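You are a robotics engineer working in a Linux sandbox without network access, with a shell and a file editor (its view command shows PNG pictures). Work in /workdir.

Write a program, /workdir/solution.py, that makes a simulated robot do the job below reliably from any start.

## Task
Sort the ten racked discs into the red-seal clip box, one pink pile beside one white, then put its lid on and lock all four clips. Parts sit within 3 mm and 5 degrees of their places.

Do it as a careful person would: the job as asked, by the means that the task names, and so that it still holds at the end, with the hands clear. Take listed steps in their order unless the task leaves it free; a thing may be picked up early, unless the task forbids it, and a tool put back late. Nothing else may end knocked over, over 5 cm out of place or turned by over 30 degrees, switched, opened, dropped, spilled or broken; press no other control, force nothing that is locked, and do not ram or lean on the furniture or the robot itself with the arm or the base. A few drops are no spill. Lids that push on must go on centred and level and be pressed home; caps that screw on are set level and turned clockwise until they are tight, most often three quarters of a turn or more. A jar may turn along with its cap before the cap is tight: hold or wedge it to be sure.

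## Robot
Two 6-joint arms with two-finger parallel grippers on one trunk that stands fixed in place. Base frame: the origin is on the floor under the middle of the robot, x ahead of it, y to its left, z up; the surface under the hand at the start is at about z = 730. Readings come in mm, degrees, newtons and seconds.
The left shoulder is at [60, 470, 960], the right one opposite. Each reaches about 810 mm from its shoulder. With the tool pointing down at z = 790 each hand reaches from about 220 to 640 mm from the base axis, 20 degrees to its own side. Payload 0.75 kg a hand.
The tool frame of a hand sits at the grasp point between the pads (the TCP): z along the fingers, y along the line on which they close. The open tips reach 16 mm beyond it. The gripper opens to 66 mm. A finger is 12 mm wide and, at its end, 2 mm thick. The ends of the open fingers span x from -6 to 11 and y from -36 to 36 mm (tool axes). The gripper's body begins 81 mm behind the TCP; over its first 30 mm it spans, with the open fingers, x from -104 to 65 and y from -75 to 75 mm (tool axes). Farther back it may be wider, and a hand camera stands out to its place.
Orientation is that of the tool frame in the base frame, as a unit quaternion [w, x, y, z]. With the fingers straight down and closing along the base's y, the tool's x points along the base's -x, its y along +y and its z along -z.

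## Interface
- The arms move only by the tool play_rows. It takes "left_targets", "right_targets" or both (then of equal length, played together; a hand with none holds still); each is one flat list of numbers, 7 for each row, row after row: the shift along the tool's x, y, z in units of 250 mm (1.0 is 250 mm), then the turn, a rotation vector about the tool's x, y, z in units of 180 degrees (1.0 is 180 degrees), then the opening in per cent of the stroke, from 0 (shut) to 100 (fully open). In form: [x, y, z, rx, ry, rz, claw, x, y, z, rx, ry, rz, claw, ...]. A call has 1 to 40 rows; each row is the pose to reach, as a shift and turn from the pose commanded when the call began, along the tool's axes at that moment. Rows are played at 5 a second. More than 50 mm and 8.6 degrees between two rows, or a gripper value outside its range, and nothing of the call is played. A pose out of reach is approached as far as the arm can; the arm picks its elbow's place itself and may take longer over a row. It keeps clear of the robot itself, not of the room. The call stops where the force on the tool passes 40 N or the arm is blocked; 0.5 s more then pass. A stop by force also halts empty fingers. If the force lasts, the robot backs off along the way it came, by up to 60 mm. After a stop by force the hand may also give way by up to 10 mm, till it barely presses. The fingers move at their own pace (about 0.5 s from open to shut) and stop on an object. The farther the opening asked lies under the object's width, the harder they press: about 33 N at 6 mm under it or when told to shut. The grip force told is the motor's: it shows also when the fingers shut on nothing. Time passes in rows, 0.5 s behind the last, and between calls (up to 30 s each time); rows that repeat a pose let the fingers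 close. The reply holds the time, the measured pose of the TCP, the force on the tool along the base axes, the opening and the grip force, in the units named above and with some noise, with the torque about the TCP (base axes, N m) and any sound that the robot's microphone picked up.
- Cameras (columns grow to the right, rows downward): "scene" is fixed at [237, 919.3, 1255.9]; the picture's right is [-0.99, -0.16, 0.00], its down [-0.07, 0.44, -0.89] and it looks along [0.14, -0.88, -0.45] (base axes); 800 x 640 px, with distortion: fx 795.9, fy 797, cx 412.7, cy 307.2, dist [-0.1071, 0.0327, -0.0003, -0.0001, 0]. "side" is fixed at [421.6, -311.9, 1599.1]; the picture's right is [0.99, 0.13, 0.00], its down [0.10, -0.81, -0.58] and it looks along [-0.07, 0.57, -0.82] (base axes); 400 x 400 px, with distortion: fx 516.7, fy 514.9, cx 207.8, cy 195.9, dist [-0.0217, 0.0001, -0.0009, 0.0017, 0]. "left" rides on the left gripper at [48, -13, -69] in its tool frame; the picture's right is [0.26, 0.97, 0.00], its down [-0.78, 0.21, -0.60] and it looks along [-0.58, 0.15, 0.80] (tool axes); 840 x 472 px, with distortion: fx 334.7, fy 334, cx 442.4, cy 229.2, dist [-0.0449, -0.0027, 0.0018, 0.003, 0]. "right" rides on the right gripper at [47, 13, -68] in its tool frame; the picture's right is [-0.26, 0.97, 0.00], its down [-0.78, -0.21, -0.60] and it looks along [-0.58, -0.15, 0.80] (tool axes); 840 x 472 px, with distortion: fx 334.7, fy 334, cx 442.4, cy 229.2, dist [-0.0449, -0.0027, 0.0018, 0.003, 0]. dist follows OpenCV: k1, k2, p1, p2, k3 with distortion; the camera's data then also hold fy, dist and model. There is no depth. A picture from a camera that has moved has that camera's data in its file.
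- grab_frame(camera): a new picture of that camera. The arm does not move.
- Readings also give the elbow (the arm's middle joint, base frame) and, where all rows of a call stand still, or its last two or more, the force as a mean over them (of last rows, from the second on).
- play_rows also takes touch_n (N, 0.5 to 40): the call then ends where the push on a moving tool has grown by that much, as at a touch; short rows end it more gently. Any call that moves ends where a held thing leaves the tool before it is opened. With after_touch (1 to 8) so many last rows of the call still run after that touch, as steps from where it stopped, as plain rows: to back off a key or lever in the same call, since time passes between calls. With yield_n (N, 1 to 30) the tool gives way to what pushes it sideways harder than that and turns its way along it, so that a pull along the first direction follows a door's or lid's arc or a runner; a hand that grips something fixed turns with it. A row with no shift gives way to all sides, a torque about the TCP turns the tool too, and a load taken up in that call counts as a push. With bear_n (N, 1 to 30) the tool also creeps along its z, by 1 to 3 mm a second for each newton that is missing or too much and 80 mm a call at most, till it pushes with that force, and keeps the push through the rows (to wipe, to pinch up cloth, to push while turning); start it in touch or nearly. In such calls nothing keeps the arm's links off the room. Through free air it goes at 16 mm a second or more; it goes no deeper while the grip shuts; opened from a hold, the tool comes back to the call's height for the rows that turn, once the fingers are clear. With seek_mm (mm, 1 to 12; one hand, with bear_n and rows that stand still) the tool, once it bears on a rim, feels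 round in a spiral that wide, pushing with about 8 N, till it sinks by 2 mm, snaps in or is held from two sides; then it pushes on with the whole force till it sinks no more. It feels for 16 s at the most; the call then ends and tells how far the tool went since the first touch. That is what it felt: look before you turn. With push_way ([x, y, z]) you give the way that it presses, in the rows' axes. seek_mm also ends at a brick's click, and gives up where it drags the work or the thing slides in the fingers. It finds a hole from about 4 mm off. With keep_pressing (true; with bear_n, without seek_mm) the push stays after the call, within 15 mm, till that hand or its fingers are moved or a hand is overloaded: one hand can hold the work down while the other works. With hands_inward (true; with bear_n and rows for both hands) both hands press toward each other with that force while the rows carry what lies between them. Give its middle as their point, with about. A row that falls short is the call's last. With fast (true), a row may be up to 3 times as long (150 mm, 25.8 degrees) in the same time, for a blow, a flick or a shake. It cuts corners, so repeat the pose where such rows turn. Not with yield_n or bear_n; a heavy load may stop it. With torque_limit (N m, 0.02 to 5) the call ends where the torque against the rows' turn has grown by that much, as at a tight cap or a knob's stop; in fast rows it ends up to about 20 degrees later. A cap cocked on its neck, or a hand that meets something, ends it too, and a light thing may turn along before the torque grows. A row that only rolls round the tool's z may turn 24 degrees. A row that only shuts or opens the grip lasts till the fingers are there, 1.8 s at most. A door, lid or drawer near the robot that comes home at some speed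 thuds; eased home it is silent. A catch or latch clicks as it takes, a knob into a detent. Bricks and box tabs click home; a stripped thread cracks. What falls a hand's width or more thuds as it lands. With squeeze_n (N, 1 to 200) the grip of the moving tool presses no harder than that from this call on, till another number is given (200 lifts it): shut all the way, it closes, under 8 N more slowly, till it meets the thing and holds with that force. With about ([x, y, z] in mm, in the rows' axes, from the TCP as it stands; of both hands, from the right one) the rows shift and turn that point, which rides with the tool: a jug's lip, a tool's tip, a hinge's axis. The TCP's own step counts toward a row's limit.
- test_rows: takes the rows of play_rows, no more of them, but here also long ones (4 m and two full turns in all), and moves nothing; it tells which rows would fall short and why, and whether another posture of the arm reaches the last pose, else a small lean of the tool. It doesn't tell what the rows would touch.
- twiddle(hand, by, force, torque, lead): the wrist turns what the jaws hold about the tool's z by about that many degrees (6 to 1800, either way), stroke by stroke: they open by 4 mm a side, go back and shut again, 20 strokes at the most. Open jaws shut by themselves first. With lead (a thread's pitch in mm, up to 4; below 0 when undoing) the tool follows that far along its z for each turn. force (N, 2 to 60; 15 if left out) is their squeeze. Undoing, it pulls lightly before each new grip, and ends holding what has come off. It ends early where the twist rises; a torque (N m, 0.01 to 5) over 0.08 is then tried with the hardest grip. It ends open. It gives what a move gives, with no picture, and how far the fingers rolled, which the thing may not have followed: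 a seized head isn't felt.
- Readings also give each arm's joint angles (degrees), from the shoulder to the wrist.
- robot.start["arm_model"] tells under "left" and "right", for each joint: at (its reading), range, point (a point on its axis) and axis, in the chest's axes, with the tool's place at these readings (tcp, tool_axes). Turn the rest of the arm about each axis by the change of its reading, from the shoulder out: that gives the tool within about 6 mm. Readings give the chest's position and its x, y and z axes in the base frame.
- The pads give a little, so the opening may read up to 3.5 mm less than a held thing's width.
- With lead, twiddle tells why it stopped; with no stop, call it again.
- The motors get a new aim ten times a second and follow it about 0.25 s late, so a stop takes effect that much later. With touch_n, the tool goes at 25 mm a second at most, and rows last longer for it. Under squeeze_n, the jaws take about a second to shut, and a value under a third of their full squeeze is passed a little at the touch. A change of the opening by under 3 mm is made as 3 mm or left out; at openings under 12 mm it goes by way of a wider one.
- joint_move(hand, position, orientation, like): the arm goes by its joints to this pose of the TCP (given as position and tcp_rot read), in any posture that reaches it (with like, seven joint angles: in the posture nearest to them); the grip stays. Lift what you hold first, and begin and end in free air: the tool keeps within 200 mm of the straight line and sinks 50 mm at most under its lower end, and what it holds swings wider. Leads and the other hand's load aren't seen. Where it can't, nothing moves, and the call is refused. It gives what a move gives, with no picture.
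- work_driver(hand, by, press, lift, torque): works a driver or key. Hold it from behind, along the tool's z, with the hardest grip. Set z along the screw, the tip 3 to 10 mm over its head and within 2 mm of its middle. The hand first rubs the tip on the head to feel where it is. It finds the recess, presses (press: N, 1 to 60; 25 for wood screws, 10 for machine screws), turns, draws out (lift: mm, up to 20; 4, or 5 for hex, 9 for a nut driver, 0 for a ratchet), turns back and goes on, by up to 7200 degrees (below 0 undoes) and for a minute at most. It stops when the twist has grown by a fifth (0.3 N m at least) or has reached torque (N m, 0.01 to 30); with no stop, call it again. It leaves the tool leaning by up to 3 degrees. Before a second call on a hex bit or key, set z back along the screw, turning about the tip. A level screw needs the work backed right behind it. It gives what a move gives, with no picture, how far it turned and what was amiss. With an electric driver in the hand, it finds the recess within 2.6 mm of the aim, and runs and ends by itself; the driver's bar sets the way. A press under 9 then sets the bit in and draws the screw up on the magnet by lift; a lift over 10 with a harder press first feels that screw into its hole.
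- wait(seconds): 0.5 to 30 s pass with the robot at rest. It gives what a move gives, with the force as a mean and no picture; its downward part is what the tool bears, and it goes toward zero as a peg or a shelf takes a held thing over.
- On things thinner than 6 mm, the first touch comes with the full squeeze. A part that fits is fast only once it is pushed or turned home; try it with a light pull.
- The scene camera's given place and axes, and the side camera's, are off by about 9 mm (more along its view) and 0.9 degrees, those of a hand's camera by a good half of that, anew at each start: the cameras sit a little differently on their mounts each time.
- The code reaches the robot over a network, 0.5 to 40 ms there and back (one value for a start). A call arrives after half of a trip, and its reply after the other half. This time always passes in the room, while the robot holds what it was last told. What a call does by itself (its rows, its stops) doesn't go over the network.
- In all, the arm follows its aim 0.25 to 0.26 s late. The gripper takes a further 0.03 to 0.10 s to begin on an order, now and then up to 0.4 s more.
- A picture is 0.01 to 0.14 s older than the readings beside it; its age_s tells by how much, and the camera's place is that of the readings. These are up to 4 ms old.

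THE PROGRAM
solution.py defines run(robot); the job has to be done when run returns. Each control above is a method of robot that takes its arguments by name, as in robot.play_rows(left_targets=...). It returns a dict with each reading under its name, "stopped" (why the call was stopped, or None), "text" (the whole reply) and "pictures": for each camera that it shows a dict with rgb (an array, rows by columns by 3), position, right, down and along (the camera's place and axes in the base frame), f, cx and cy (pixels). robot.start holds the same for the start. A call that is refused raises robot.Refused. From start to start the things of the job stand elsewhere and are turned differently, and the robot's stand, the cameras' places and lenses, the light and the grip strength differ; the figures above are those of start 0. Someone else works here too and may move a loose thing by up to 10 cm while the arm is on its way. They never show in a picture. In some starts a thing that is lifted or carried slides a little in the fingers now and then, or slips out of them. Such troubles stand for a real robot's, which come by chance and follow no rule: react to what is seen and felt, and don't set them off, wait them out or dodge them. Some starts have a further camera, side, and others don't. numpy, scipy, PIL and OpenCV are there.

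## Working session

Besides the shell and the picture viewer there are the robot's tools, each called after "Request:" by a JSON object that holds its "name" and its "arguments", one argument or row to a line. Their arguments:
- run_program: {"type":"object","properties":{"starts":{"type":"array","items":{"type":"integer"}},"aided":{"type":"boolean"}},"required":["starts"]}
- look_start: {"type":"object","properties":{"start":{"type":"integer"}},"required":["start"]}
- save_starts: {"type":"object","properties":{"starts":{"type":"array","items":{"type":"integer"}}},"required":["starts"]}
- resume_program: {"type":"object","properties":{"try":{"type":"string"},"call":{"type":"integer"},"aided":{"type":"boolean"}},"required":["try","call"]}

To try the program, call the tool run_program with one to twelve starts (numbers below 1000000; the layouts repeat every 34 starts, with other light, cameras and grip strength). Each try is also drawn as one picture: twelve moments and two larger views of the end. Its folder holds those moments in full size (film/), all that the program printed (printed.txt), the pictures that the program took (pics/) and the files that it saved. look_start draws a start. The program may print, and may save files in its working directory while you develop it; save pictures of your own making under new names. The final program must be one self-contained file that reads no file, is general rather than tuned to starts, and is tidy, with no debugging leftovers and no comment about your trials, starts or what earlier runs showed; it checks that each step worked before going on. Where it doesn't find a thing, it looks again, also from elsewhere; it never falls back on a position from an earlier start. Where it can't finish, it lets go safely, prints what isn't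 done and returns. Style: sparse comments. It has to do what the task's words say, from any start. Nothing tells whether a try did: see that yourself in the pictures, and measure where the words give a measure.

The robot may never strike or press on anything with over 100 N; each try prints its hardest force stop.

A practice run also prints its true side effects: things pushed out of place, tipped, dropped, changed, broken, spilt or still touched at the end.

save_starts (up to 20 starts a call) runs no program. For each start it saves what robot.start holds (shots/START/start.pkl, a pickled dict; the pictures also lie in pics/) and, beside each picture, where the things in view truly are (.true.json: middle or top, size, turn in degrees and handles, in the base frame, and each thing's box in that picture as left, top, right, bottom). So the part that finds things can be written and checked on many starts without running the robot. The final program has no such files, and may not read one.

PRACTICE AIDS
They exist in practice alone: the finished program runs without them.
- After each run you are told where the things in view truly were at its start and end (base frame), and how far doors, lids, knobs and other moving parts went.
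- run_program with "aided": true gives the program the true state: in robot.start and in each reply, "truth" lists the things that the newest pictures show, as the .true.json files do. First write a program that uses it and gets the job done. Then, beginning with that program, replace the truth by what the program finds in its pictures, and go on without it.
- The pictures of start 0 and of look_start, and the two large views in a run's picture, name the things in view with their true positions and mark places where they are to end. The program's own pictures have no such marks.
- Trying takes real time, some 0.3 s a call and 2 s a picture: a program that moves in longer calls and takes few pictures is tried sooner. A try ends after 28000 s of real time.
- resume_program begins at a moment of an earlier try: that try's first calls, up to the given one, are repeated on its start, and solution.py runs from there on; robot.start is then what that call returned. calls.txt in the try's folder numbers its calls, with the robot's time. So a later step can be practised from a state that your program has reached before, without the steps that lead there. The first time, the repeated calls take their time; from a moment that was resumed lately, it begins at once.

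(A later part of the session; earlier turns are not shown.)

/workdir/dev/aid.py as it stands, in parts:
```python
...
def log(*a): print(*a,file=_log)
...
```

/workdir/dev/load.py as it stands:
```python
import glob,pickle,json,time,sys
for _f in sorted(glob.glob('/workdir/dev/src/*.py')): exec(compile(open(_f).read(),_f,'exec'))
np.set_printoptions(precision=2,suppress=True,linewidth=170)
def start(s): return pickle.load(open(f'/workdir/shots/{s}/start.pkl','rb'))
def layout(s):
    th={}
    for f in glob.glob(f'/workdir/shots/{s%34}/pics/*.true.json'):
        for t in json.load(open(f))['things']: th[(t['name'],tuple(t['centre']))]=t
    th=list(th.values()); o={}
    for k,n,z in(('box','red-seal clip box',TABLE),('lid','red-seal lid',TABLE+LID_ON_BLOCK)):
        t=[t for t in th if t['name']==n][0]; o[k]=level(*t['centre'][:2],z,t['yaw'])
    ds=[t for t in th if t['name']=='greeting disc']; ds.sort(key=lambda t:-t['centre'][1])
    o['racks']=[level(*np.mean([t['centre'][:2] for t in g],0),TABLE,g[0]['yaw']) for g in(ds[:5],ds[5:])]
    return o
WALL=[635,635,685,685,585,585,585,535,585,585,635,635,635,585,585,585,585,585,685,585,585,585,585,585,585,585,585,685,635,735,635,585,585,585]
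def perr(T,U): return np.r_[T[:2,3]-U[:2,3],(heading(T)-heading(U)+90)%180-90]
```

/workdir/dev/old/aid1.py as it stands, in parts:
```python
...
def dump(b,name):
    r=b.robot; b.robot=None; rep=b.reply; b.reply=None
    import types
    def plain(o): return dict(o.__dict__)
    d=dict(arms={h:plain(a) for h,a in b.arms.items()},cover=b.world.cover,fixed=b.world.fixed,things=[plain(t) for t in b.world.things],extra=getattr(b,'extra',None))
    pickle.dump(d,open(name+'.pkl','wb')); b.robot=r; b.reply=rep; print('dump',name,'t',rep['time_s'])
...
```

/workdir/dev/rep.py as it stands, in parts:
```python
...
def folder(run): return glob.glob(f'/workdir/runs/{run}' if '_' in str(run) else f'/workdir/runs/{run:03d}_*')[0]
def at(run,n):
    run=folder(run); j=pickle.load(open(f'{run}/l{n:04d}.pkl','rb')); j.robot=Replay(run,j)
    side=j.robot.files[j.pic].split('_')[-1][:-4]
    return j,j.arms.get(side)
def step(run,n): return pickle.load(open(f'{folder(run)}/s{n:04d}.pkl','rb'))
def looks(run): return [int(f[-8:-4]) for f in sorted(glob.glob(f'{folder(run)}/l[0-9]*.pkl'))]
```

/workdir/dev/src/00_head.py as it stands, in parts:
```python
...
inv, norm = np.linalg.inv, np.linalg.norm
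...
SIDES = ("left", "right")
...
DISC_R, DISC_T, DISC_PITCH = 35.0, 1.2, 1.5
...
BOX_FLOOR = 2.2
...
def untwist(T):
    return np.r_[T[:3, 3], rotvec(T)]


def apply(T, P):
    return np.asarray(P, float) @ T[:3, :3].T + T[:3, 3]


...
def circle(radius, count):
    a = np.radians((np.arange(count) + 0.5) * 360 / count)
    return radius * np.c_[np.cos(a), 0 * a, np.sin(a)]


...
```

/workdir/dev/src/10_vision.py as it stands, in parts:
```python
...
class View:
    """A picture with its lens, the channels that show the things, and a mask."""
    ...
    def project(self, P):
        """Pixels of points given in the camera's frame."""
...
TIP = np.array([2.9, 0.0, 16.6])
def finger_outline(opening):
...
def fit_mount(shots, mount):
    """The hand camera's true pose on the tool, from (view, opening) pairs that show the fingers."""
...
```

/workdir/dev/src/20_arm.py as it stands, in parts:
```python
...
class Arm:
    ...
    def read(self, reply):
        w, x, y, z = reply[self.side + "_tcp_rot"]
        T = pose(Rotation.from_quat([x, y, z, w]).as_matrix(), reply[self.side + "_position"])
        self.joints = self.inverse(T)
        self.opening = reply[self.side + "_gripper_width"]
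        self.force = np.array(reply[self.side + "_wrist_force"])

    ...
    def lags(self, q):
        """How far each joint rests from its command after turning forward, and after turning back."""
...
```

View /workdir/dev/m.png

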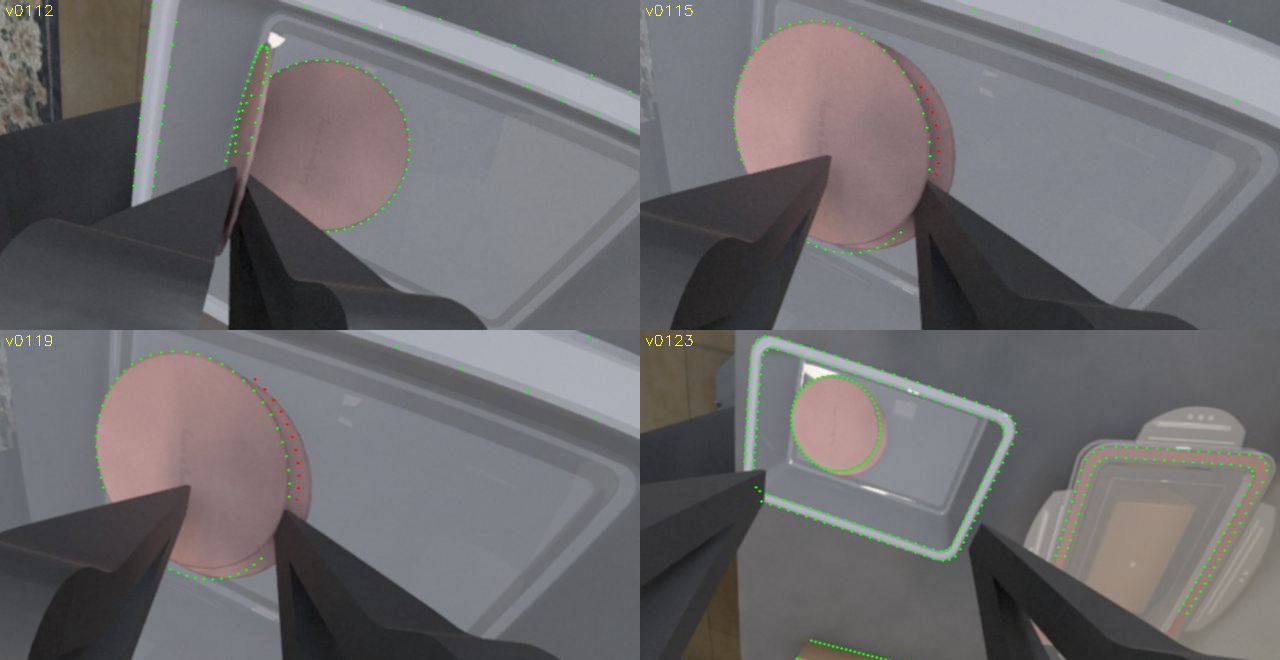

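```bash
cd /workdir; cat dev/rep.py; cat dev/src/20_arm.py; ls runs/058_start78 | head -5; ls runs/058_start78/pics | head
```

```text
import os,tempfile
exec(open('/workdir/dev/load.py').read())
_d=os.getcwd(); os.chdir(tempfile.mkdtemp()); exec(open('/workdir/dev/aid.py').read()); os.chdir(_d); E=type('E',(Dbg,),{}); _register()
class Replay:
    def __init__(s,run,j): s.files=sorted((f for f in glob.glob(run+'/pics/*.png') if '/000_' not in f),key=lambda f:int(f.split('/')[-1].split('_')[0])); s.pic=j.pic; s.n=0; s.things=j.truth
    def grab_frame(s,camera):
        f=s.files[s.pic]; s.pic+=1; assert camera in f,f
        p=json.load(open(f[:-3]+'json')); p['rgb']=cv2.imread(f)[:,:,::-1]; s.file=f
        return {'pictures':{camera:p}}
def folder(run): return glob.glob(f'/workdir/runs/{run}' if '_' in str(run) else f'/workdir/runs/{run:03d}_*')[0]
def at(run,n):
    run=folder(run); j=pickle.load(open(f'{run}/l{n:04d}.pkl','rb')); j.robot=Replay(run,j)
    side=j.robot.files[j.pic].split('_')[-1][:-4]
    return j,j.arms.get(side)
def step(run,n): return pickle.load(open(f'{folder(run)}/s{n:04d}.pkl','rb'))
def looks(run): return [int(f[-8:-4]) for f in sorted(glob.glob(f'{folder(run)}/l[0-9]*.pkl'))]


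# -------------------------------------------------------------------- arms

UPPER, FORE, HAND, KINK = np.hypot(300, 60), 300.0, 200.0, np.degrees(np.arctan2(60, 300))
STROKE = 66.0
JOINT_LOW = np.array([-170, -95, 22, -165, 14, -166])
JOINT_HIGH = np.array([170, 72 + KINK, 160, 165, 118, 166])
JOINT_MIDDLE = np.array([0, 30, 90, 0, 60, 0])
STIFFNESS = np.array([67, 250, 230, 30, 50, 8.0])
# Errors of the readings: joint offsets, joint gains, a shift of the tool, and a rest that varies with posture.
REST_DOUBT = np.array([0.07, 0.06, 0.07, 0.14, 0.14, 0.14])
ARM_DOUBT = np.r_[1.8, 1.2, 1.5, 3.5, 4.0, 3.0, [0.7] * 6, 0.7, 0.7, 3.0, REST_DOUBT]


def about(axis, angle):
    c, s = np.cos(np.radians(angle)), np.sin(np.radians(angle))
    return np.array([[c, 0, s], [0, 1, 0], [-s, 0, c]] if axis == "y" else [[c, -s, 0], [s, c, 0], [0, 0, 1]])


class Arm:
    """Kinematics of one arm, and what is known of how it differs from its readings."""

    def __init__(self, side, start):
        self.side = side
        self.shoulder = np.add(start["chest position"], start["arm_model"][side]["point"][1])
        self.read(start)
        self.command = self.joints.copy()
        self.asked = self.opening
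        self.given_mount = inv(self.forward(self.joints)) @ View(side, start["pictures"][side]).given
        self.error = np.zeros(len(ARM_DOUBT))
        self.trim = np.zeros((2, 6))
        self.in_step = False
        self.whim = 0.0

    def read(self, reply):
        w, x, y, z = reply[self.side + "_tcp_rot"]
        T = pose(Rotation.from_quat([x, y, z, w]).as_matrix(), reply[self.side + "_position"])
        self.joints = self.inverse(T)
        self.opening = reply[self.side + "_gripper_width"]
        self.force = np.array(reply[self.side + "_wrist_force"])

    def elbow(self, q):
        return self.shoulder + about("z", q[0]) @ about("y", q[1])[:, 2] * UPPER

    def forward(self, q):
        R = about("z", q[0]) @ about("y", q[1] + q[2])
        wrist = self.elbow(q) + R[:, 2] * FORE
        R = R @ about("z", q[3]) @ about("y", q[4]) @ about("z", q[5])
        return pose(R, wrist + R[:, 2] * HAND)

    def inverse(self, T):
        """Joint angles with the elbow up; out of reach, those of the stretched arm."""
        w = T[:3, 3] - T[:3, 2] * HAND - self.shoulder
        waist, out = np.degrees(np.arctan2(w[1], w[0])), np.hypot(w[0], w[1])
        bend = np.arccos(np.clip((w @ w - UPPER ** 2 - FORE ** 2) / (2 * UPPER * FORE), -1, 1))
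        lean = np.arctan2(out, w[2]) - np.arctan2(FORE * np.sin(bend), UPPER + FORE * np.cos(bend))
        M = (about("z", waist) @ about("y", np.degrees(lean + bend))).T @ T[:3, :3]
        return np.r_[waist, np.degrees([lean, bend, np.arctan2(M[1, 2], M[0, 2]),
                                        np.arccos(np.clip(M[2, 2], -1, 1)), np.arctan2(M[2, 1], -M[2, 0])])]

    def true_joints(self, q, error):
        return q + error[:6] + error[6:12] * np.radians(q - JOINT_MIDDLE) + error[15:]

    def true_pose(self, q):
        return self.forward(self.true_joints(q, self.error)) @ shift(*self.error[12:15])

    @property
    def pose(self):
        return self.true_pose(self.joints)

    def locate(self, change):
        """The tool's true pose with a change to the errors, and how it varies with them."""
        error = self.error + change
        q, end = self.true_joints(self.joints, error), shift(*error[12:15])
        T = self.forward(q) @ end
        J = np.array([untwist(inv(T) @ self.forward(q + 0.01 * e) @ end) / 0.01 for e in np.eye(6)]).T
        return T, np.c_[J, J * np.radians(self.joints - JOINT_MIDDLE), np.eye(6, 3), J]

    def aim(self, T):
        """The readings at which the tool truly has pose T."""
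        q = wanted = self.inverse(T @ shift(*-self.error[12:15]))
        for _ in range(2):
            q = q + wanted - self.true_joints(q, self.error)
        return q

    def reaches(self, q):
        return bool((q > JOINT_LOW).all() and (q < JOINT_HIGH).all())

    def bearing(self, T, force):
        """The command at which the fingertips, held up at pose T, press with this force."""
        q = self.aim(T)
        at = apply(self.forward(q), TIP)
        J = np.array([apply(self.forward(q + 0.01 * e), TIP) - at for e in np.eye(6)]) / np.radians(10)
        return q - self.lags(q).mean(0) + np.degrees(J @ force / STIFFNESS)

    def lags(self, q):
        """How far each joint rests from its command after turning forward, and after turning back."""
        def energy(q):
            T = self.forward(q)
            return 1.2 * self.elbow(q)[2] + 0.5 * apply(T, (0, 0, -HAND))[2] + 0.9 * apply(T, (-8, 0, -110))[2]

        rest = energy(q)
        load = np.array([rest - energy(q + 0.01 * e) for e in np.eye(6)]) / np.radians(0.01) / 300
        middle = np.array([0, 0.22, 0.16, 0, -0.05, 0]) + load * (0, 0.31, 0.21, 2.6, 1.5, 0)
        play = np.array([0.17, 0.4, 0.5, 0.25, 0.27, 0.2]) + load * (0, 0.13, 0, 0, 0, 0)
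        return np.array([middle - play, middle + play]) + self.trim

    def commands(self, path):
        """Commands that lead the sticky joints along a path of readings."""
        q, command, out = self.joints.copy(), self.command.copy(), []
        for i, goal in enumerate(path):
            if i % 4 == 0 or i == len(path) - 1:
                lags = self.lags(goal)
            moves = abs(goal - q) > 0.03
            command = np.where(moves, goal - np.where(goal > q, lags[0], lags[1]), command)
            q = np.where(moves, goal, q)
            out.append(command)
        return out

    def rows(self, commands, openings):
        home = inv(self.forward(self.command))
        rows = []
        for q, opening in zip(commands, openings):
            step = untwist(home @ self.forward(q))
            rows += [*step[:3] / 250, *step[3:] / 180, np.clip(100 * opening / STROKE, 0, 100)]
        return [float(v) for v in rows]
calls.txt
film
film.png
l0019.pkl
l0021.pkl
000_left.json
000_left.png
000_right.json
000_right.png
000_scene.json
000_scene.png
000_side.json
000_side.png
004_left.json
004_left.png
```

```bash
cd /workdir; cat > dev/t_lean.py <<'EOF'
exec(open('/workdir/dev/rep.py').read())
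import re,sys
for run in sys.argv[1:]:
    print(run)
    L=open(f'/workdir/runs/{run}/log.txt').read().split('\n'); prev=0
    for l in L:
        m=re.match(r'\s+#(\d+) ([lr]) .*LEAN(\[.*?\]) slope(\d+)',l)
        if not m: continue
        n=int(m[1])
        if n-prev<3: prev=n; continue
        prev=n
        j=pickle.load(open(f'/workdir/runs/{run}/l{n:04d}.pkl','rb')); a=j.arms['left' if m[2]=='l' else 'right']; w=j.world
        T=inv(w.box.pose)@a.pose; tips=[apply(T,TIP+s*a.opening/2*Y) for s in(1,-1)]; tip=min(tips,key=lambda p:p[2])
        c=w.current.colour; top=BOX_FLOOR+DISC_PITCH*(j.counts[c]-1); sg=1 if c=='pink' else -1
        e=np.array([float(x) for x in m[3][1:-1].split()]); s=np.radians(int(m[4]))
        print(f' #{n} {m[2]} {c[0]}{j.counts[c]} tilt{np.degrees(np.arccos(-T[2,2])):.0f} o{a.opening:.1f} tip x{tip[0]*sg:.1f} z{tip[2]-top:.1f} | slope{m[4]} low edge{e[2]-35*np.sin(s)-top:.1f} high edge x{e[0]*sg-35*np.cos(s):.1f} z{e[2]+35*np.sin(s)-top:.1f} F{a.force} mount{untwist(inv(a.given_mount)@w.cameras[a.side].local)[:3]}')
EOF
python3 dev/t_lean.py 058_start78 058_start87 058_start91 058_start83
```

```text
058_start78
 #54 l p1 tilt24 o27.7 tip x3.6 z8.1 | slope6 low edge0.4 high edge x0.7 z7.8 F[-9.5  6.7  9.5] mount[ 3.5 -1.7  3.9]
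 #87 l p2 tilt24 o27.7 tip x4.9 z8.5 | slope9 low edge0.1 high edge x0.4 z11.1 F[-9.4  4.5 10.6] mount[ 3.5 -1.7  3.9]
 #115 l p3 tilt24 o28.0 tip x2.4 z7.4 | slope4 low edge4.3 high edge x0.2 z9.1 F[-7.2  5.   8.9] mount[ 3.5 -1.7  3.9]
 #151 l p4 tilt24 o27.7 tip x4.9 z7.9 | slope9 low edge-0.5 high edge x0.8 z10.5 F[-8.6  6.7 11.4] mount[ 3.5 -1.7  3.9]
 #183 l w1 tilt9 o28.3 tip x5.4 z12.8 | slope16 low edge-0.1 high edge x2.2 z19.1 F[ 1.4 -0.2  7.6] mount[ 3.5 -1.7  3.9]
 #211 l w2 tilt16 o28.6 tip x4.4 z10.5 | slope15 low edge-0.1 high edge x3.1 z18.1 F[ 2.4 -1.4  4.1] mount[ 3.5 -1.7  3.9]
 #247 l w3 tilt16 o28.3 tip x4.8 z9.4 | slope12 low edge0.3 high edge x3.1 z14.9 F[ 0.2 -0.2  8.5] mount[ 3.5 -1.7  3.9]
 #280 l w4 tilt17 o27.4 tip x4.6 z8.9 | slope14 low edge0.0 high edge x2.9 z17.0 F[ 2.  -1.3  7.6] mount[ 3.5 -1.7  3.9]
 #338 l p5 tilt24 o26.9 tip x3.2 z10.8 | slope6 low edge3.4 high edge x1.6 z10.8 F[-5.8  5.3 20.2] mount[ 3.5 -1.7  3.9]
 #371 l p6 tilt24 o27.4 tip x3.5 z10.4 | slope8 low edge0.5 high edge x1.4 z10.3 F[-8.8  6.7 14.8] mount[ 3.5 -1.7  3.9]
058_start87
 #60 l p1 tilt24 o28.5 tip x4.0 z5.0 | slope7 low edge0.7 high edge x1.3 z9.3 F[-9.  12.1  4.7] mount[ 3.2 -2.6  8.7]
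 #89 l p2 tilt23 o28.3 tip x1.9 z7.5 | slope6 low edge1.8 high edge x-0.0 z9.2 F[-8.1  8.3  4.3] mount[ 3.2 -2.6  8.7]
 #120 l w1 tilt24 o28.3 tip x3.5 z8.6 | slope11 low edge0.6 high edge x1.6 z14.0 F[ 0.  -0.8  3.8] mount[ 3.2 -2.6  8.7]
 #150 l w2 tilt24 o28.5 tip x3.6 z5.8 | slope10 low edge-0.3 high edge x0.6 z11.9 F[ 0.3 -0.4  4.1] mount[ 3.2 -2.6  8.7]
 #183 r w3 tilt24 o28.3 tip x3.0 z7.0 | slope10 low edge-0.5 high edge x1.1 z11.7 F[1.1 3.7 3.9] mount[-2.1  1.5  7.3]
 #220 r w4 tilt23 o28.3 tip x2.3 z2.1 | slope4 low edge3.3 high edge x-0.5 z8.1 F[0.5 2.9 3.4] mount[-2.1  1.5  7.3]
 #255 r p3 tilt8 o28.5 tip x4.3 z6.0 | slope12 low edge1.0 high edge x1.0 z15.6 F[-10.9 -17.8   4. ] mount[-2.1  1.5  7.3]
 #286 r p4 tilt0 o28.3 tip x-0.1 z7.0 | slope10 low edge1.2 high edge x0.5 z13.4 F[ -7.8 -17.1   3.3] mount[-2.1  1.5  7.3]
 #319 l p5 tilt24 o28.3 tip x4.6 z7.5 | slope10 low edge-0.4 high edge x1.6 z11.8 F[-9.5 12.6  4.8] mount[ 3.2 -2.6  8.7]
 #353 r p6 tilt0 o28.3 tip x26.5 z6.2 | slope12 low edge-1.1 high edge x1.3 z13.5 F[ -7.9 -15.5   2.7] mount[-2.1  1.5  7.3]
058_start91
 #58 l p1 tilt24 o28.6 tip x2.6 z6.0 | slope6 low edge4.0 high edge x-0.9 z11.4 F[-4.4  6.7  5.4] mount[0.2 0.9 4.3]
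 #97 l p2 tilt24 o27.5 tip x3.8 z7.0 | slope10 low edge0.8 high edge x1.1 z13.0 F[-4.8  7.9  4.5] mount[0.2 0.9 4.3]
 #130 l p3 tilt24 o28.6 tip x4.9 z6.0 | slope11 low edge0.2 high edge x1.5 z13.6 F[-4.3  6.8  4.7] mount[0.2 0.9 4.3]
 #162 l w1 tilt24 o28.6 tip x4.6 z11.2 | slope13 low edge0.7 high edge x2.4 z16.5 F[ 2.5 -1.5  4.3] mount[0.2 0.9 4.3]
 #195 l w2 tilt24 o28.4 tip x6.0 z8.8 | slope13 low edge-0.6 high edge x2.1 z15.2 F[ 0.8 -1.   4.5] mount[0.2 0.9 4.3]
 #227 l w3 tilt24 o28.6 tip x3.5 z6.2 | slope12 low edge-0.1 high edge x1.3 z14.5 F[ 2.5 -1.3  4.6] mount[0.2 0.9 4.3]
 #262 l w4 tilt24 o28.6 tip x3.2 z5.9 | slope9 low edge-0.4 high edge x1.0 z10.6 F[ 1.8 -0.5  5.2] mount[0.2 0.9 4.3]
 #291 l p4 tilt24 o28.6 tip x2.8 z6.6 | slope10 low edge-0.2 high edge x1.1 z12.0 F[-4.2  7.4  5.3] mount[0.2 0.9 4.3]
 #327 l p5 tilt24 o28.4 tip x2.9 z5.0 | slope9 low edge-0.3 high edge x0.6 z10.7 F[-4.1  5.8  4.9] mount[0.2 0.9 4.3]
 #364 l p6 tilt24 o28.4 tip x4.3 z5.2 | slope11 low edge-1.2 high edge x1.5 z12.2 F[-4.7  7.   4.6] mount[0.2 0.9 4.3]
058_start83
 #58 l p1 tilt8 o28.6 tip x2.5 z5.7 | slope5 low edge3.5 high edge x-0.2 z9.7 F[ 2.  -0.5  5.2] mount[-3.9 -1.5  4.9]
 #91 l w1 tilt24 o28.6 tip x2.9 z7.3 | slope10 low edge0.3 high edge x1.5 z12.5 F[-5.9  3.3  5.4] mount[-3.9 -1.5  4.9]
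 #125 l w2 tilt24 o27.5 tip x4.7 z7.1 | slope10 low edge-0.2 high edge x1.4 z12.0 F[-6.7  3.9  4. ] mount[-3.9 -1.5  4.9]
 #157 l w3 tilt24 o28.4 tip x4.9 z7.1 | slope13 low edge-0.6 high edge x1.2 z15.2 F[-6.3  4.5  3.8] mount[-3.9 -1.5  4.9]
 #191 l w4 tilt24 o28.6 tip x4.9 z6.0 | slope11 low edge-1.1 high edge x1.8 z12.3 F[-7.6  3.1  4.1] mount[-3.9 -1.5  4.9]
 #225 l p2 tilt8 o28.4 tip x3.8 z10.5 | slope12 low edge0.2 high edge x2.1 z14.8 F[ 2.1 -0.6  5. ] mount[-3.9 -1.5  4.9]
 #254 l p3 tilt8 o28.6 tip x2.1 z7.9 | slope9 low edge0.0 high edge x1.0 z11.0 F[ 0.9 -1.2  5.5] mount[-3.9 -1.5  4.9]
 #287 l p4 tilt8 o27.5 tip x3.3 z6.8 | slope11 low edge-0.1 high edge x1.8 z13.3 F[ 0.9 -1.5  5.3] mount[-3.9 -1.5  4.9]
 #326 l p5 tilt8 o28.6 tip x3.3 z6.8 | slope8 low edge0.6 high edge x0.9 z10.4 F[ 1.2 -1.4  5.2] mount[-3.9 -1.5  4.9]
 #365 l p6 tilt8 o27.5 tip x2.6 z6.5 | slope5 low edge2.7 high edge x-0.8 z8.9 F[ 2.1 -1.3  5. ] mount[-3.9 -1.5  4.9]
```

```bash
cd /workdir; cat > dev/t_f.py <<'EOF'
exec(open('/workdir/dev/rep.py').read())
import sys
run=sys.argv[1]
for n in looks(run):
    if not int(sys.argv[2])<=n<=int(sys.argv[3]): continue
    j,a=at(run,n); w=j.world; T=inv(w.box.pose)@a.pose
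    print(n,a.side[0],'o%.1f'%a.opening,'tip',apply(T,TIP),'F',a.force,'q',a.joints,'cmd-q',a.command-a.joints+a.lags(a.joints).mean(0),'err',a.error[12:15])
EOF
python3 dev/t_f.py 058_start78 44 156
```

```text
44 l o0.3 tip [ -27.  -164.7  144.1] F [ 1.8 -1.1 -7.3] q [-16.9  20.4 102.9   1.6  57.6  62.3] cmd-q [ 0.1 -0.3 -0.7  0.1  0.5 -0.2] err [ 0.3 -0.3 -3.4]
46 l o0.3 tip [ 36.3   3.8 131.3] F [-9.3  6.6  0.3] q [-37.9  36.9  83.7 -11.   80.3  59.7] cmd-q [-0.1  0.8 -0.6 -0.1  0.4  0.1] err [ 0.3 -0.3 -3.4]
48 l o0.3 tip [43.5  4.  77. ] F [ 2.3 -1.3  5.4] q [-38.7  41.7  87.5 -12.3  71.2  61.6] cmd-q [-0.3  0.7  0.3  0.  -0.1  0.1] err [ 1.5 -1.  -5.5]
50 l o0.3 tip [46.8  3.7 56.5] F [0.3 1.1 5.7] q [-38.9  43.8  88.6 -12.7  68.   62.6] cmd-q [-0.3  0.7  0.3  0.1 -0.1 -0.2] err [ 1.5 -1.  -5.7]
54 l o27.7 tip [16.3  2.8 15.9] F [-9.5  6.7  9.5] q [-36.5  53.2  80.4 -12.2  68.4  65.2] cmd-q [ 0.3  1.2 -0.4  0.1 -0.4  0.6] err [ 1.5 -1.1 -5.9]
56 l o28.6 tip [15.  -3.2 17.3] F [10.9 -8.8 -7.5] q [-35.8  52.9  81.  -11.8  68.3  65.6] cmd-q [ 0.2 -0.9  0.7  0.1 -0.5  0.3] err [ 1.6 -1.  -5.6]
60 l o66.1 tip [-15.8 -27.9 183.2] F [11.4 -8.3 -1.2] q [-35.2  28.5  83.   -1.9  76.3  58.9] cmd-q [ 0.2 -0.7  0.1  0.2  0.1 -0.1] err [ 1.7 -1.  -5.7]
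62 l o20.2 tip [  41.3 -147.2  145.3] F [10.1 -4.1 -1.6] q [-23.1  10.5 115.8   1.3  55.   56.3] cmd-q [ 0.1 -0.4  0.3  0.2 -0.2 -0.2] err [ 1.6 -0.9 -6.3]
65 l o20.2 tip [  41.9 -146.9   96.8] F [ 9.5 -3.7 -4.5] q [-23.1  17.4 119.    1.3  45.   57. ] cmd-q [-0.3 -0.7  0.2  0.3  0.3 -0.4] err [ 1.6 -1.  -6.3]
69 l o20.2 tip [  41.2 -146.9   69.1] F [-7.3  3.2  1.7] q [-23.2  22.1 120.    1.5  39.4  56. ] cmd-q [-0.2  0.6 -0.4  0.   0.2  0.1] err [ 1.6 -1.  -6.6]
73 l o0.3 tip [  30.6 -149.7  144.7] F [-0.5  0.3 -6.9] q [-19.3  17.  108.2  -2.9  63.9  61.9] cmd-q [ 0.2 -0.5 -0.5  0.   0.2  0.6] err [ 1.6 -1.  -6.9]
75 l o0.3 tip [ 36.4   1.5 133.8] F [-9.   7.8 -0.4] q [-37.4  37.7  82.4 -12.2  82.5  60.9] cmd-q [-0.1  0.8 -0.6 -0.   0.4  0.3] err [ 1.6 -1.  -7. ]
77 l o0.3 tip [44.   0.5 78.7] F [ 1.6 -1.2  4.8] q [-38.   42.7  86.2 -12.9  73.9  62.4] cmd-q [-0.1  0.6  0.7 -0.2 -0.5  0.3] err [ 1.8 -1.1 -7.2]
81 l o0.3 tip [46.6 -1.4 58.3] F [ 1.3 -1.   3.6] q [-38.1  44.7  87.5 -13.   70.5  63.1] cmd-q [ 0.2  0.8  0.4  0.1 -0.2  0.1] err [ 1.8 -1.1 -7.1]
87 l o27.7 tip [17.5 -0.2 17.9] F [-9.4  4.5 10.6] q [-36.2  52.5  81.6 -12.4  67.8  65.5] cmd-q [ 0.2  1.2 -0.6  0.3 -0.4  0.3] err [ 1.8 -1.1 -7.1]
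89 l o28.3 tip [17.4  0.9 18.3] F [-7.5  6.9  4.5] q [-36.4  52.4  81.5 -12.4  67.8  65.2] cmd-q [-0.3  1.  -0.7 -0.2  0.3 -0. ] err [ 1.7 -1.2 -7.2]
93 l o66.1 tip [-20.3 -27.2 183.2] F [ 1.5 -1.7 -7.4] q [-34.4  30.8  79.6  -2.9  79.9  60.4] cmd-q [ 0.3 -0.6 -0.6  0.1  0.2  0. ] err [ 1.7 -1.2 -7.2]
95 l o20.2 tip [ -64.9 -174.8  144.1] F [13.2 -2.9 -1.9] q [-14.4  25.6  95.2   2.   59.4  64.9] cmd-q [ 0.2 -0.8  0.4  0.1 -0.1  0.1] err [ 1.7 -1.1 -7.4]
97 l o20.2 tip [ -65.3 -174.3   97. ] F [1.3 0.2 4.4] q [-14.6  30.7  98.    2.3  51.3  64.7] cmd-q [-0.1  0.7  0.4 -0.  -0.2  0.2] err [ 1.7 -1.1 -7.2]
99 l o20.2 tip [ -64.7 -174.8   68.8] F [ 1.5 -0.7  5.2] q [-14.4  34.1  99.6   2.1  46.2  65. ] cmd-q [ 0.2  0.9 -0.   0.   0.3  0. ] err [ 1.7 -1.  -7.2]
103 l o0.3 tip [ -56.  -170.2  142.1] F [ 1.5 -0.4 -7.4] q [-17.6  20.2 104.2   7.6  48.   58.7] cmd-q [ 0.1 -0.5 -0.7 -0.3  0.5  0.2] err [ 1.7 -1.  -7.2]
105 l o0.3 tip [ 36.2  -0.5 132.9] F [-7.7  5.8  1.9] q [-37.5  37.8  82.5 -11.8  82.4  60.5] cmd-q [ 0.1  0.6 -0.4 -0.3 -0.1  0.3] err [ 1.7 -1.1 -7.1]
109 l o0.3 tip [43.7 -0.7 82.3] F [ 5.9 -6.3 -5.2] q [-37.8  42.1  86.4 -12.9  74.1  62.4] cmd-q [ 0.2 -0.6 -0.3  0.1  0.  -0.1] err [ 1.7 -1.1 -7.1]
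112 l o0.3 tip [48.  -1.  59.7] F [-8.4  6.2  2.6] q [-38.2  44.3  87.7 -13.2  70.7  63. ] cmd-q [ 0.3  0.7 -0.4 -0.1  0.2 -0. ] err [ 1.7 -1.  -7.3]
115 l o28.0 tip [15.2 -1.1 18.2] F [-7.2  5.   8.9] q [-36.1  52.6  81.2 -12.1  68.1  65.7] cmd-q [ 0.2  0.8 -0.2  0.  -0.4  0. ] err [ 1.7 -1.  -7.3]
117 l o28.3 tip [14.7  3.2 18.9] F [-7.8  6.4  2.8] q [-36.5  52.8  80.6 -12.1  68.3  65.1] cmd-q [-0.1  0.8 -0.2 -0.3  0.2  0.3] err [ 1.7 -1.  -7.3]
119 l o28.6 tip [14.9  0.5 19.2] F [11.4 -8.3 -5.7] q [-36.2  52.6  81.1 -12.1  68.1  65.6] cmd-q [ 0.1 -0.6  0.2  0.2 -0.1 -0.2] err [ 1.7 -1.  -7.4]
123 l o66.1 tip [-20.8 -27.8 180.7] F [10.4 -7.1 -2.2] q [-34.1  31.3  79.5  -3.3  80.   60.3] cmd-q [ 0.  -1.   0.3  0.5  0.1 -0.3] err [ 1.7 -1.  -7.4]
125 l o20.2 tip [-31.6 273.6 141.4] F [-9.8 14.1  2. ] q [-54.3  54.9  50.9 -20.1  51.7  44.1] cmd-q [-0.2  0.7 -0.2 -0.1 -0.6 -0.1] err [ 1.7 -1.  -7.4]
127 l o20.2 tip [-32.6 273.   93.7] F [ 1.2 -2.1  3.9] q [-54.1  58.7  53.3 -21.9  45.8  46.9] cmd-q [ 0.2  0.7  0.7 -0.3 -0.6  0.3] err [ 1.6 -1.  -7.7]
131 l o20.2 tip [-32.2 274.4  66.3] F [ 0.4 -0.2 -6.5] q [-54.1  61.4  53.9 -23.9  42.7  49.5] cmd-q [-0.3 -0.9 -0.2  0.2 -0.  -0. ] err [ 1.5 -1.  -7.9]
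138 l o0.3 tip [-45.2 272.4 140.7] F [ 1.5 -3.1 -7.3] q [-50.9  60.5  41.1 -26.   61.1  44.3] cmd-q [ 0.1 -1.  -0.2 -0.1  0.3  0. ] err [ 1.5 -1.  -8.1]
140 l o0.3 tip [ 37.3  -2.7 136.2] F [-8.1  6.   1.7] q [-37.4  36.5  83.6 -11.6  81.8  60.2] cmd-q [-0.   0.8 -0.4 -0.1 -0.2  0.1] err [ 1.5 -1.  -8.1]
143 l o0.3 tip [44.3 -1.9 80.9] F [ 5.4 -3.9 -6.6] q [-38.1  41.5  87.5 -12.5  72.9  61.8] cmd-q [ 0.2 -0.9  0.4 -0.  -0.1  0.1] err [ 1.5 -1.  -8.2]
145 l o0.3 tip [49.1 -1.8 61. ] F [ 3.  -0.6  3.7] q [-38.6  43.5  88.8 -12.7  69.8  62.4] cmd-q [ 0.1  0.8  0.4 -0.3 -0.2  0.4] err [ 1.5 -1.  -8.4]
151 l o27.7 tip [17.6 -1.7 20.3] F [-8.6  6.7 11.4] q [-36.2  52.1  81.9 -12.3  68.3  65.5] cmd-q [ 0.2  1.  -0.2  0.2 -0.5  0.4] err [ 1.5 -1.  -8.4]
155 l o66.1 tip [-18.8 -27.9 180.6] F [ 5.4 -3.3 -4.8] q [-34.7  30.4  80.7  -2.5  79.   59.7] cmd-q [ 0.2 -1.   0.2 -0.   0.1 -0.2] err [ 1.6 -1.  -8.4]
```

```bash
cd /workdir; cat dev/load.py; cat > dev/t_mount.py <<'EOF'
exec(open('/workdir/dev/rep.py').read())
import sys
def shots(run,side):
    j=step(run,16) if os.path.exists(folder(run)+'/s0016.pkl') else None
    fs=sorted((f for f in glob.glob(folder(run)+f'/pics/*_{side}.png') if '/000_' not in f),key=lambda f:int(f.split('/')[-1].split('_')[0]))[:3]
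    out=[]
    for f,o in zip(fs,(22,44,66)):
        p=json.load(open(f[:-3]+'json')); p['rgb']=cv2.imread(f)[:,:,::-1]; out.append((View(side,p),o))
    return j,out
if __name__=='__main__':
    run,side=sys.argv[1:3]; j,S=shots(run,side); a=j.arms[side]; M=j.world.cameras[side].local
    print(untwist(inv(a.given_mount)@M), M[:3,3]-a.given_mount[:3,3])
    ims=[]
    for v,o in S:
        im=(255*(np.clip(v.rgb[:,:,::-1],0,255)/255.)**.6).astype(np.uint8).copy()
        uv=v.project(apply(inv(M),finger_outline(o).points))
        for p in uv: cv2.circle(im,(int(p[0]*16),int(p[1]*16)),12,(0,255,0),-1,cv2.LINE_AA,4)
        ims.append(im[100:])
    cv2.imwrite('/workdir/dev/m.png',np.vstack(ims))
EOF
python3 dev/t_mount.py 058_start78 left
```

```text
import glob,pickle,json,time,sys
for _f in sorted(glob.glob('/workdir/dev/src/*.py')): exec(compile(open(_f).read(),_f,'exec'))
np.set_printoptions(precision=2,suppress=True,linewidth=170)
def start(s): return pickle.load(open(f'/workdir/shots/{s}/start.pkl','rb'))
def layout(s):
    th={}
    for f in glob.glob(f'/workdir/shots/{s%34}/pics/*.true.json'):
        for t in json.load(open(f))['things']: th[(t['name'],tuple(t['centre']))]=t
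    th=list(th.values()); o={}
    for k,n,z in(('box','red-seal clip box',TABLE),('lid','red-seal lid',TABLE+LID_ON_BLOCK)):
        t=[t for t in th if t['name']==n][0]; o[k]=level(*t['centre'][:2],z,t['yaw'])
    ds=[t for t in th if t['name']=='greeting disc']; ds.sort(key=lambda t:-t['centre'][1])
    o['racks']=[level(*np.mean([t['centre'][:2] for t in g],0),TABLE,g[0]['yaw']) for g in(ds[:5],ds[5:])]
    return o
WALL=[635,635,685,685,585,585,585,535,585,585,635,635,635,585,585,585,585,585,685,585,585,585,585,585,585,585,585,685,635,735,635,585,585,585]
def perr(T,U): return np.r_[T[:2,3]-U[:2,3],(heading(T)-heading(U)+90)%180-90]
[ 3.5 -1.7  3.9  0.2  0.2  0.8] [-0.   3.6  4.1]
```

View /workdir/dev/m.png

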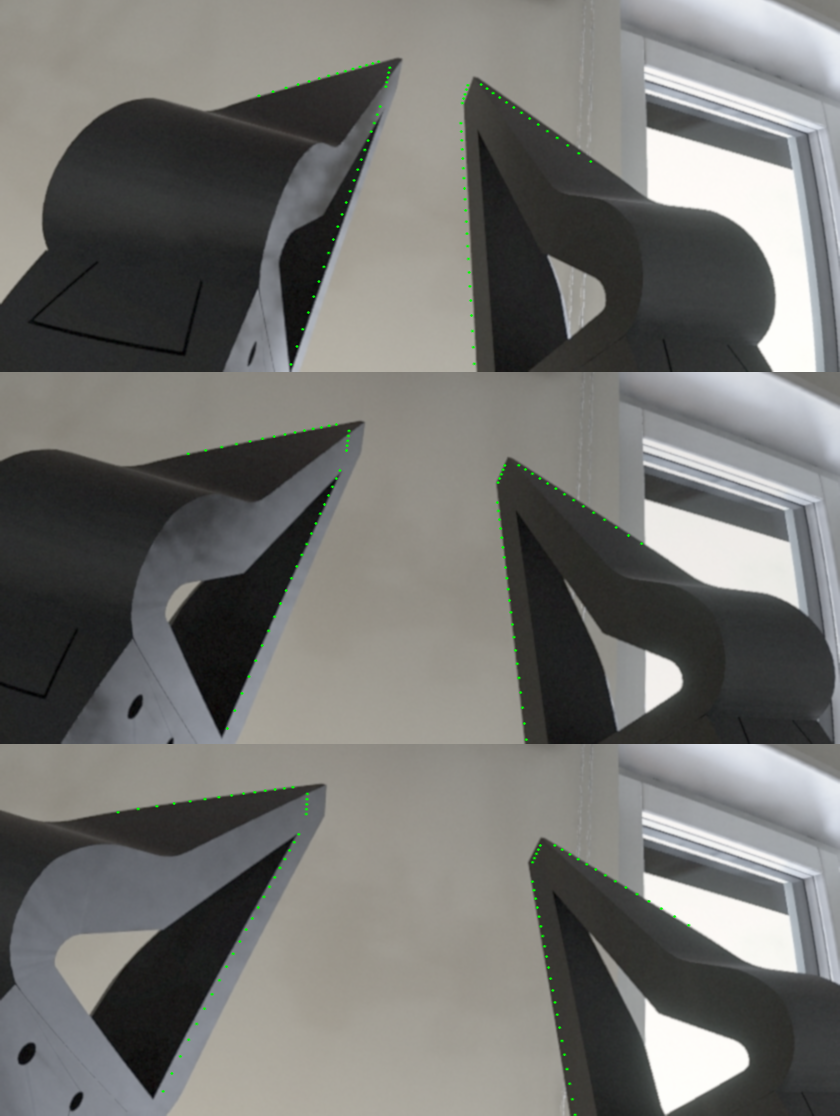

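```bash
cd /workdir; cat > dev/t_mount2.py <<'EOF'
exec(open('/workdir/dev/t_mount.py').read().split("if __name__")[0])
import re
seen={}; data={}
for d in sorted(glob.glob('/workdir/runs/*_start*'),reverse=True):
    s=int(d.split('start')[-1]); r=d.split('/')[-1]
    if s in seen or not os.path.exists(d+'/log.txt'): continue
    t=open(d+'/log.txt').read()
    if not t.startswith('== #0 calibrate') or '== #8 calibrate' not in t or '== #16 ' not in t: continue
    seen[s]=r
for s,r in sorted(seen.items()):
    ss=sorted(glob.glob(f'/workdir/runs/{r}/s[0-9]*.pkl'))
    try: last=pickle.load(open(ss[-1],'rb'))
    except Exception as e: print(r,'no pickle',e); continue
    o=f'{r:14s} n{ss[-1][-8:-4]}'
    for side in SIDES:
        fs=sorted((f for f in glob.glob(f'/workdir/runs/{r}/pics/*_{side}.png') if '/000_' not in f),key=lambda f:int(f.split('/')[-1].split('_')[0]))[:3]
        S=[]
        for f,op in zip(fs,(22,44,66)):
            p=json.load(open(f[:-3]+'json')); p['rgb']=cv2.imread(f)[:,:,::-1]; S.append((View(side,p),op))
        a=last.arms[side]; M,share=fit_mount(S,a.given_mount); data[s,side]=(fs,a.given_mount,M)
        o+=f' | {share:.2f} {untwist(inv(a.given_mount)@M)[:3]} err{a.error[12:15]}'
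    print(o)
pickle.dump(data,open('/workdir/dev/mounts.pkl','wb'))
EOF
python3 dev/t_mount2.py
```

```text
042_start0     n0405 | 1.00 [-6.6 -3.3  7.6] err[0.  0.3 0.3] | 1.00 [ -3.6   2.2 -12.9] err[ 0.  -0.   2.2]
042_start7     n0484 | 0.98 [1.9 1.7 5.4] err[0.1 0.4 0.5] | 1.00 [-0.9 -1.8  2.4] err[ 0.4 -0.3  0.2]
042_start11    n0324 | 1.00 [-0.3 -0.6  4.2] err[ 0.8 -0.   0.8] | 0.98 [  2.6   3.3 -10.4] err[0.3 0.1 1.7]
042_start19    n0453 | 0.89 [ 4.7  1.3 -6.9] err[ 1.8 -1.5 -5.7] | 1.00 [ 0.3 -1.2 -0.8] err[ 0.2  0.5 -0.3]
042_start21    n0472 | 0.97 [-1.3 -4.2 -0.5] err[ 0.3  0.1 -0.8] | 1.00 [-4.1 -1.   5.6] err[ 0.1 -0.2  2.2]
042_start26    n0583 | 0.97 [-2.7 -2.   6.2] err[ 0.2  0.1 -0.1] | 0.99 [3.6 3.8 1. ] err[ 0.3 -0.1  2.3]
050_start44    n0456 | 0.96 [-1.4 -0.8 -8.1] err[ 0.3  0.2 -0.5] | 1.00 [-2.4 -1.6  0.7] err[-0.  -0.2  1.6]
050_start45    n0494 | 0.76 [3.9 1.7 9.8] err[ 0.5  0.2 -0.3] | 1.00 [ 0.3 -0.1  6.9] err[0.4 0.  0.5]
050_start46    n0446 | 0.96 [-0.9 -4.3 -2.6] err[ 0.3  0.2 -0.6] | 1.00 [-2.  -2.7 -1.1] err[ 0.  -0.2  2.7]
050_start49    n0407 | 1.00 [ -0.5  -0.  -11.6] err[-0.3  0.5 -1.2] | 0.96 [ 0.6 -1.3 -7.7] err[-0.  -0.2  1.7]
050_start50    n0451 | 0.96 [ -2.8   3.1 -13. ] err[-0.1 -0.2 -0.9] | 0.99 [3.4 1.5 9.8] err[ 0.3  0.1 -0.4]
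050_start53    n0599 | 0.95 [-4.8 -1.1  5. ] err[ 0.3 -0.1 -0.8] | 1.00 [4.4 5.7 4.1] err[ 0.1  0.3 -1. ]
058_start70    n0624 | 0.99 [3.7 6.1 9.6] err[0.4 0.2 0.3] | 1.00 [-2.9 -3.6  5.7] err[0.5 0.7 1.1]
058_start72    n0362 | 1.00 [ 1.2 -1.9  3.1] err[ 0.5  0.  -0.2] | 0.99 [ 2.  -4.  -0.1] err[-0.2  0.6 -2.5]
058_start78    n0500 | 0.90 [ 3.7 -1.7  3.3] err[ 1.6 -2.4 -9.3] | 1.00 [-1.2  0.2  3.3] err[-0.2 -0.6  3.1]
058_start83    n0538 | 0.99 [-3.9 -1.5  4.9] err[ 0.3  0.2 -0.3] | 1.00 [ 0.4  0.5 -1.8] err[ 0.  -0.2  1.9]
058_start87    n0475 | 1.00 [ 3.2 -2.5  8.3] err[ 0.3 -0.2  0. ] | 1.00 [-2.1  1.5  7.4] err[-0.4  0.5 -0.3]
058_start91    n0473 | 1.00 [0.2 0.9 4.3] err[ 0.2 -0.1  0.3] | 0.93 [-1.6  5.9 -7.1] err[ 0. -0.  1.]
```

```bash
cd /workdir; cat > dev/t_mount3.py <<'EOF'
exec(open('/workdir/dev/load.py').read())
data=pickle.load(open('/workdir/dev/mounts.pkl','rb')); ims=[]
for (s,side),(fs,g,M) in data.items():
    if side!=sys.argv[1]: continue
    im=cv2.imread(fs[1])[100:,150:750]; im=(255*(im/255.)**.7).astype(np.uint8); im=cv2.resize(im,None,fx=.5,fy=.5,interpolation=cv2.INTER_AREA)
    cv2.putText(im,str(s),(5,15),0,.5,(0,255,255),1); ims.append(im)
while len(ims)%5: ims.append(ims[0]*0)
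cv2.imwrite('/workdir/dev/m.png',np.vstack([np.hstack(ims[i:i+5]) for i in range(0,len(ims),5)]))
EOF
python3 dev/t_mount3.py left
```

```text
(no output)
```

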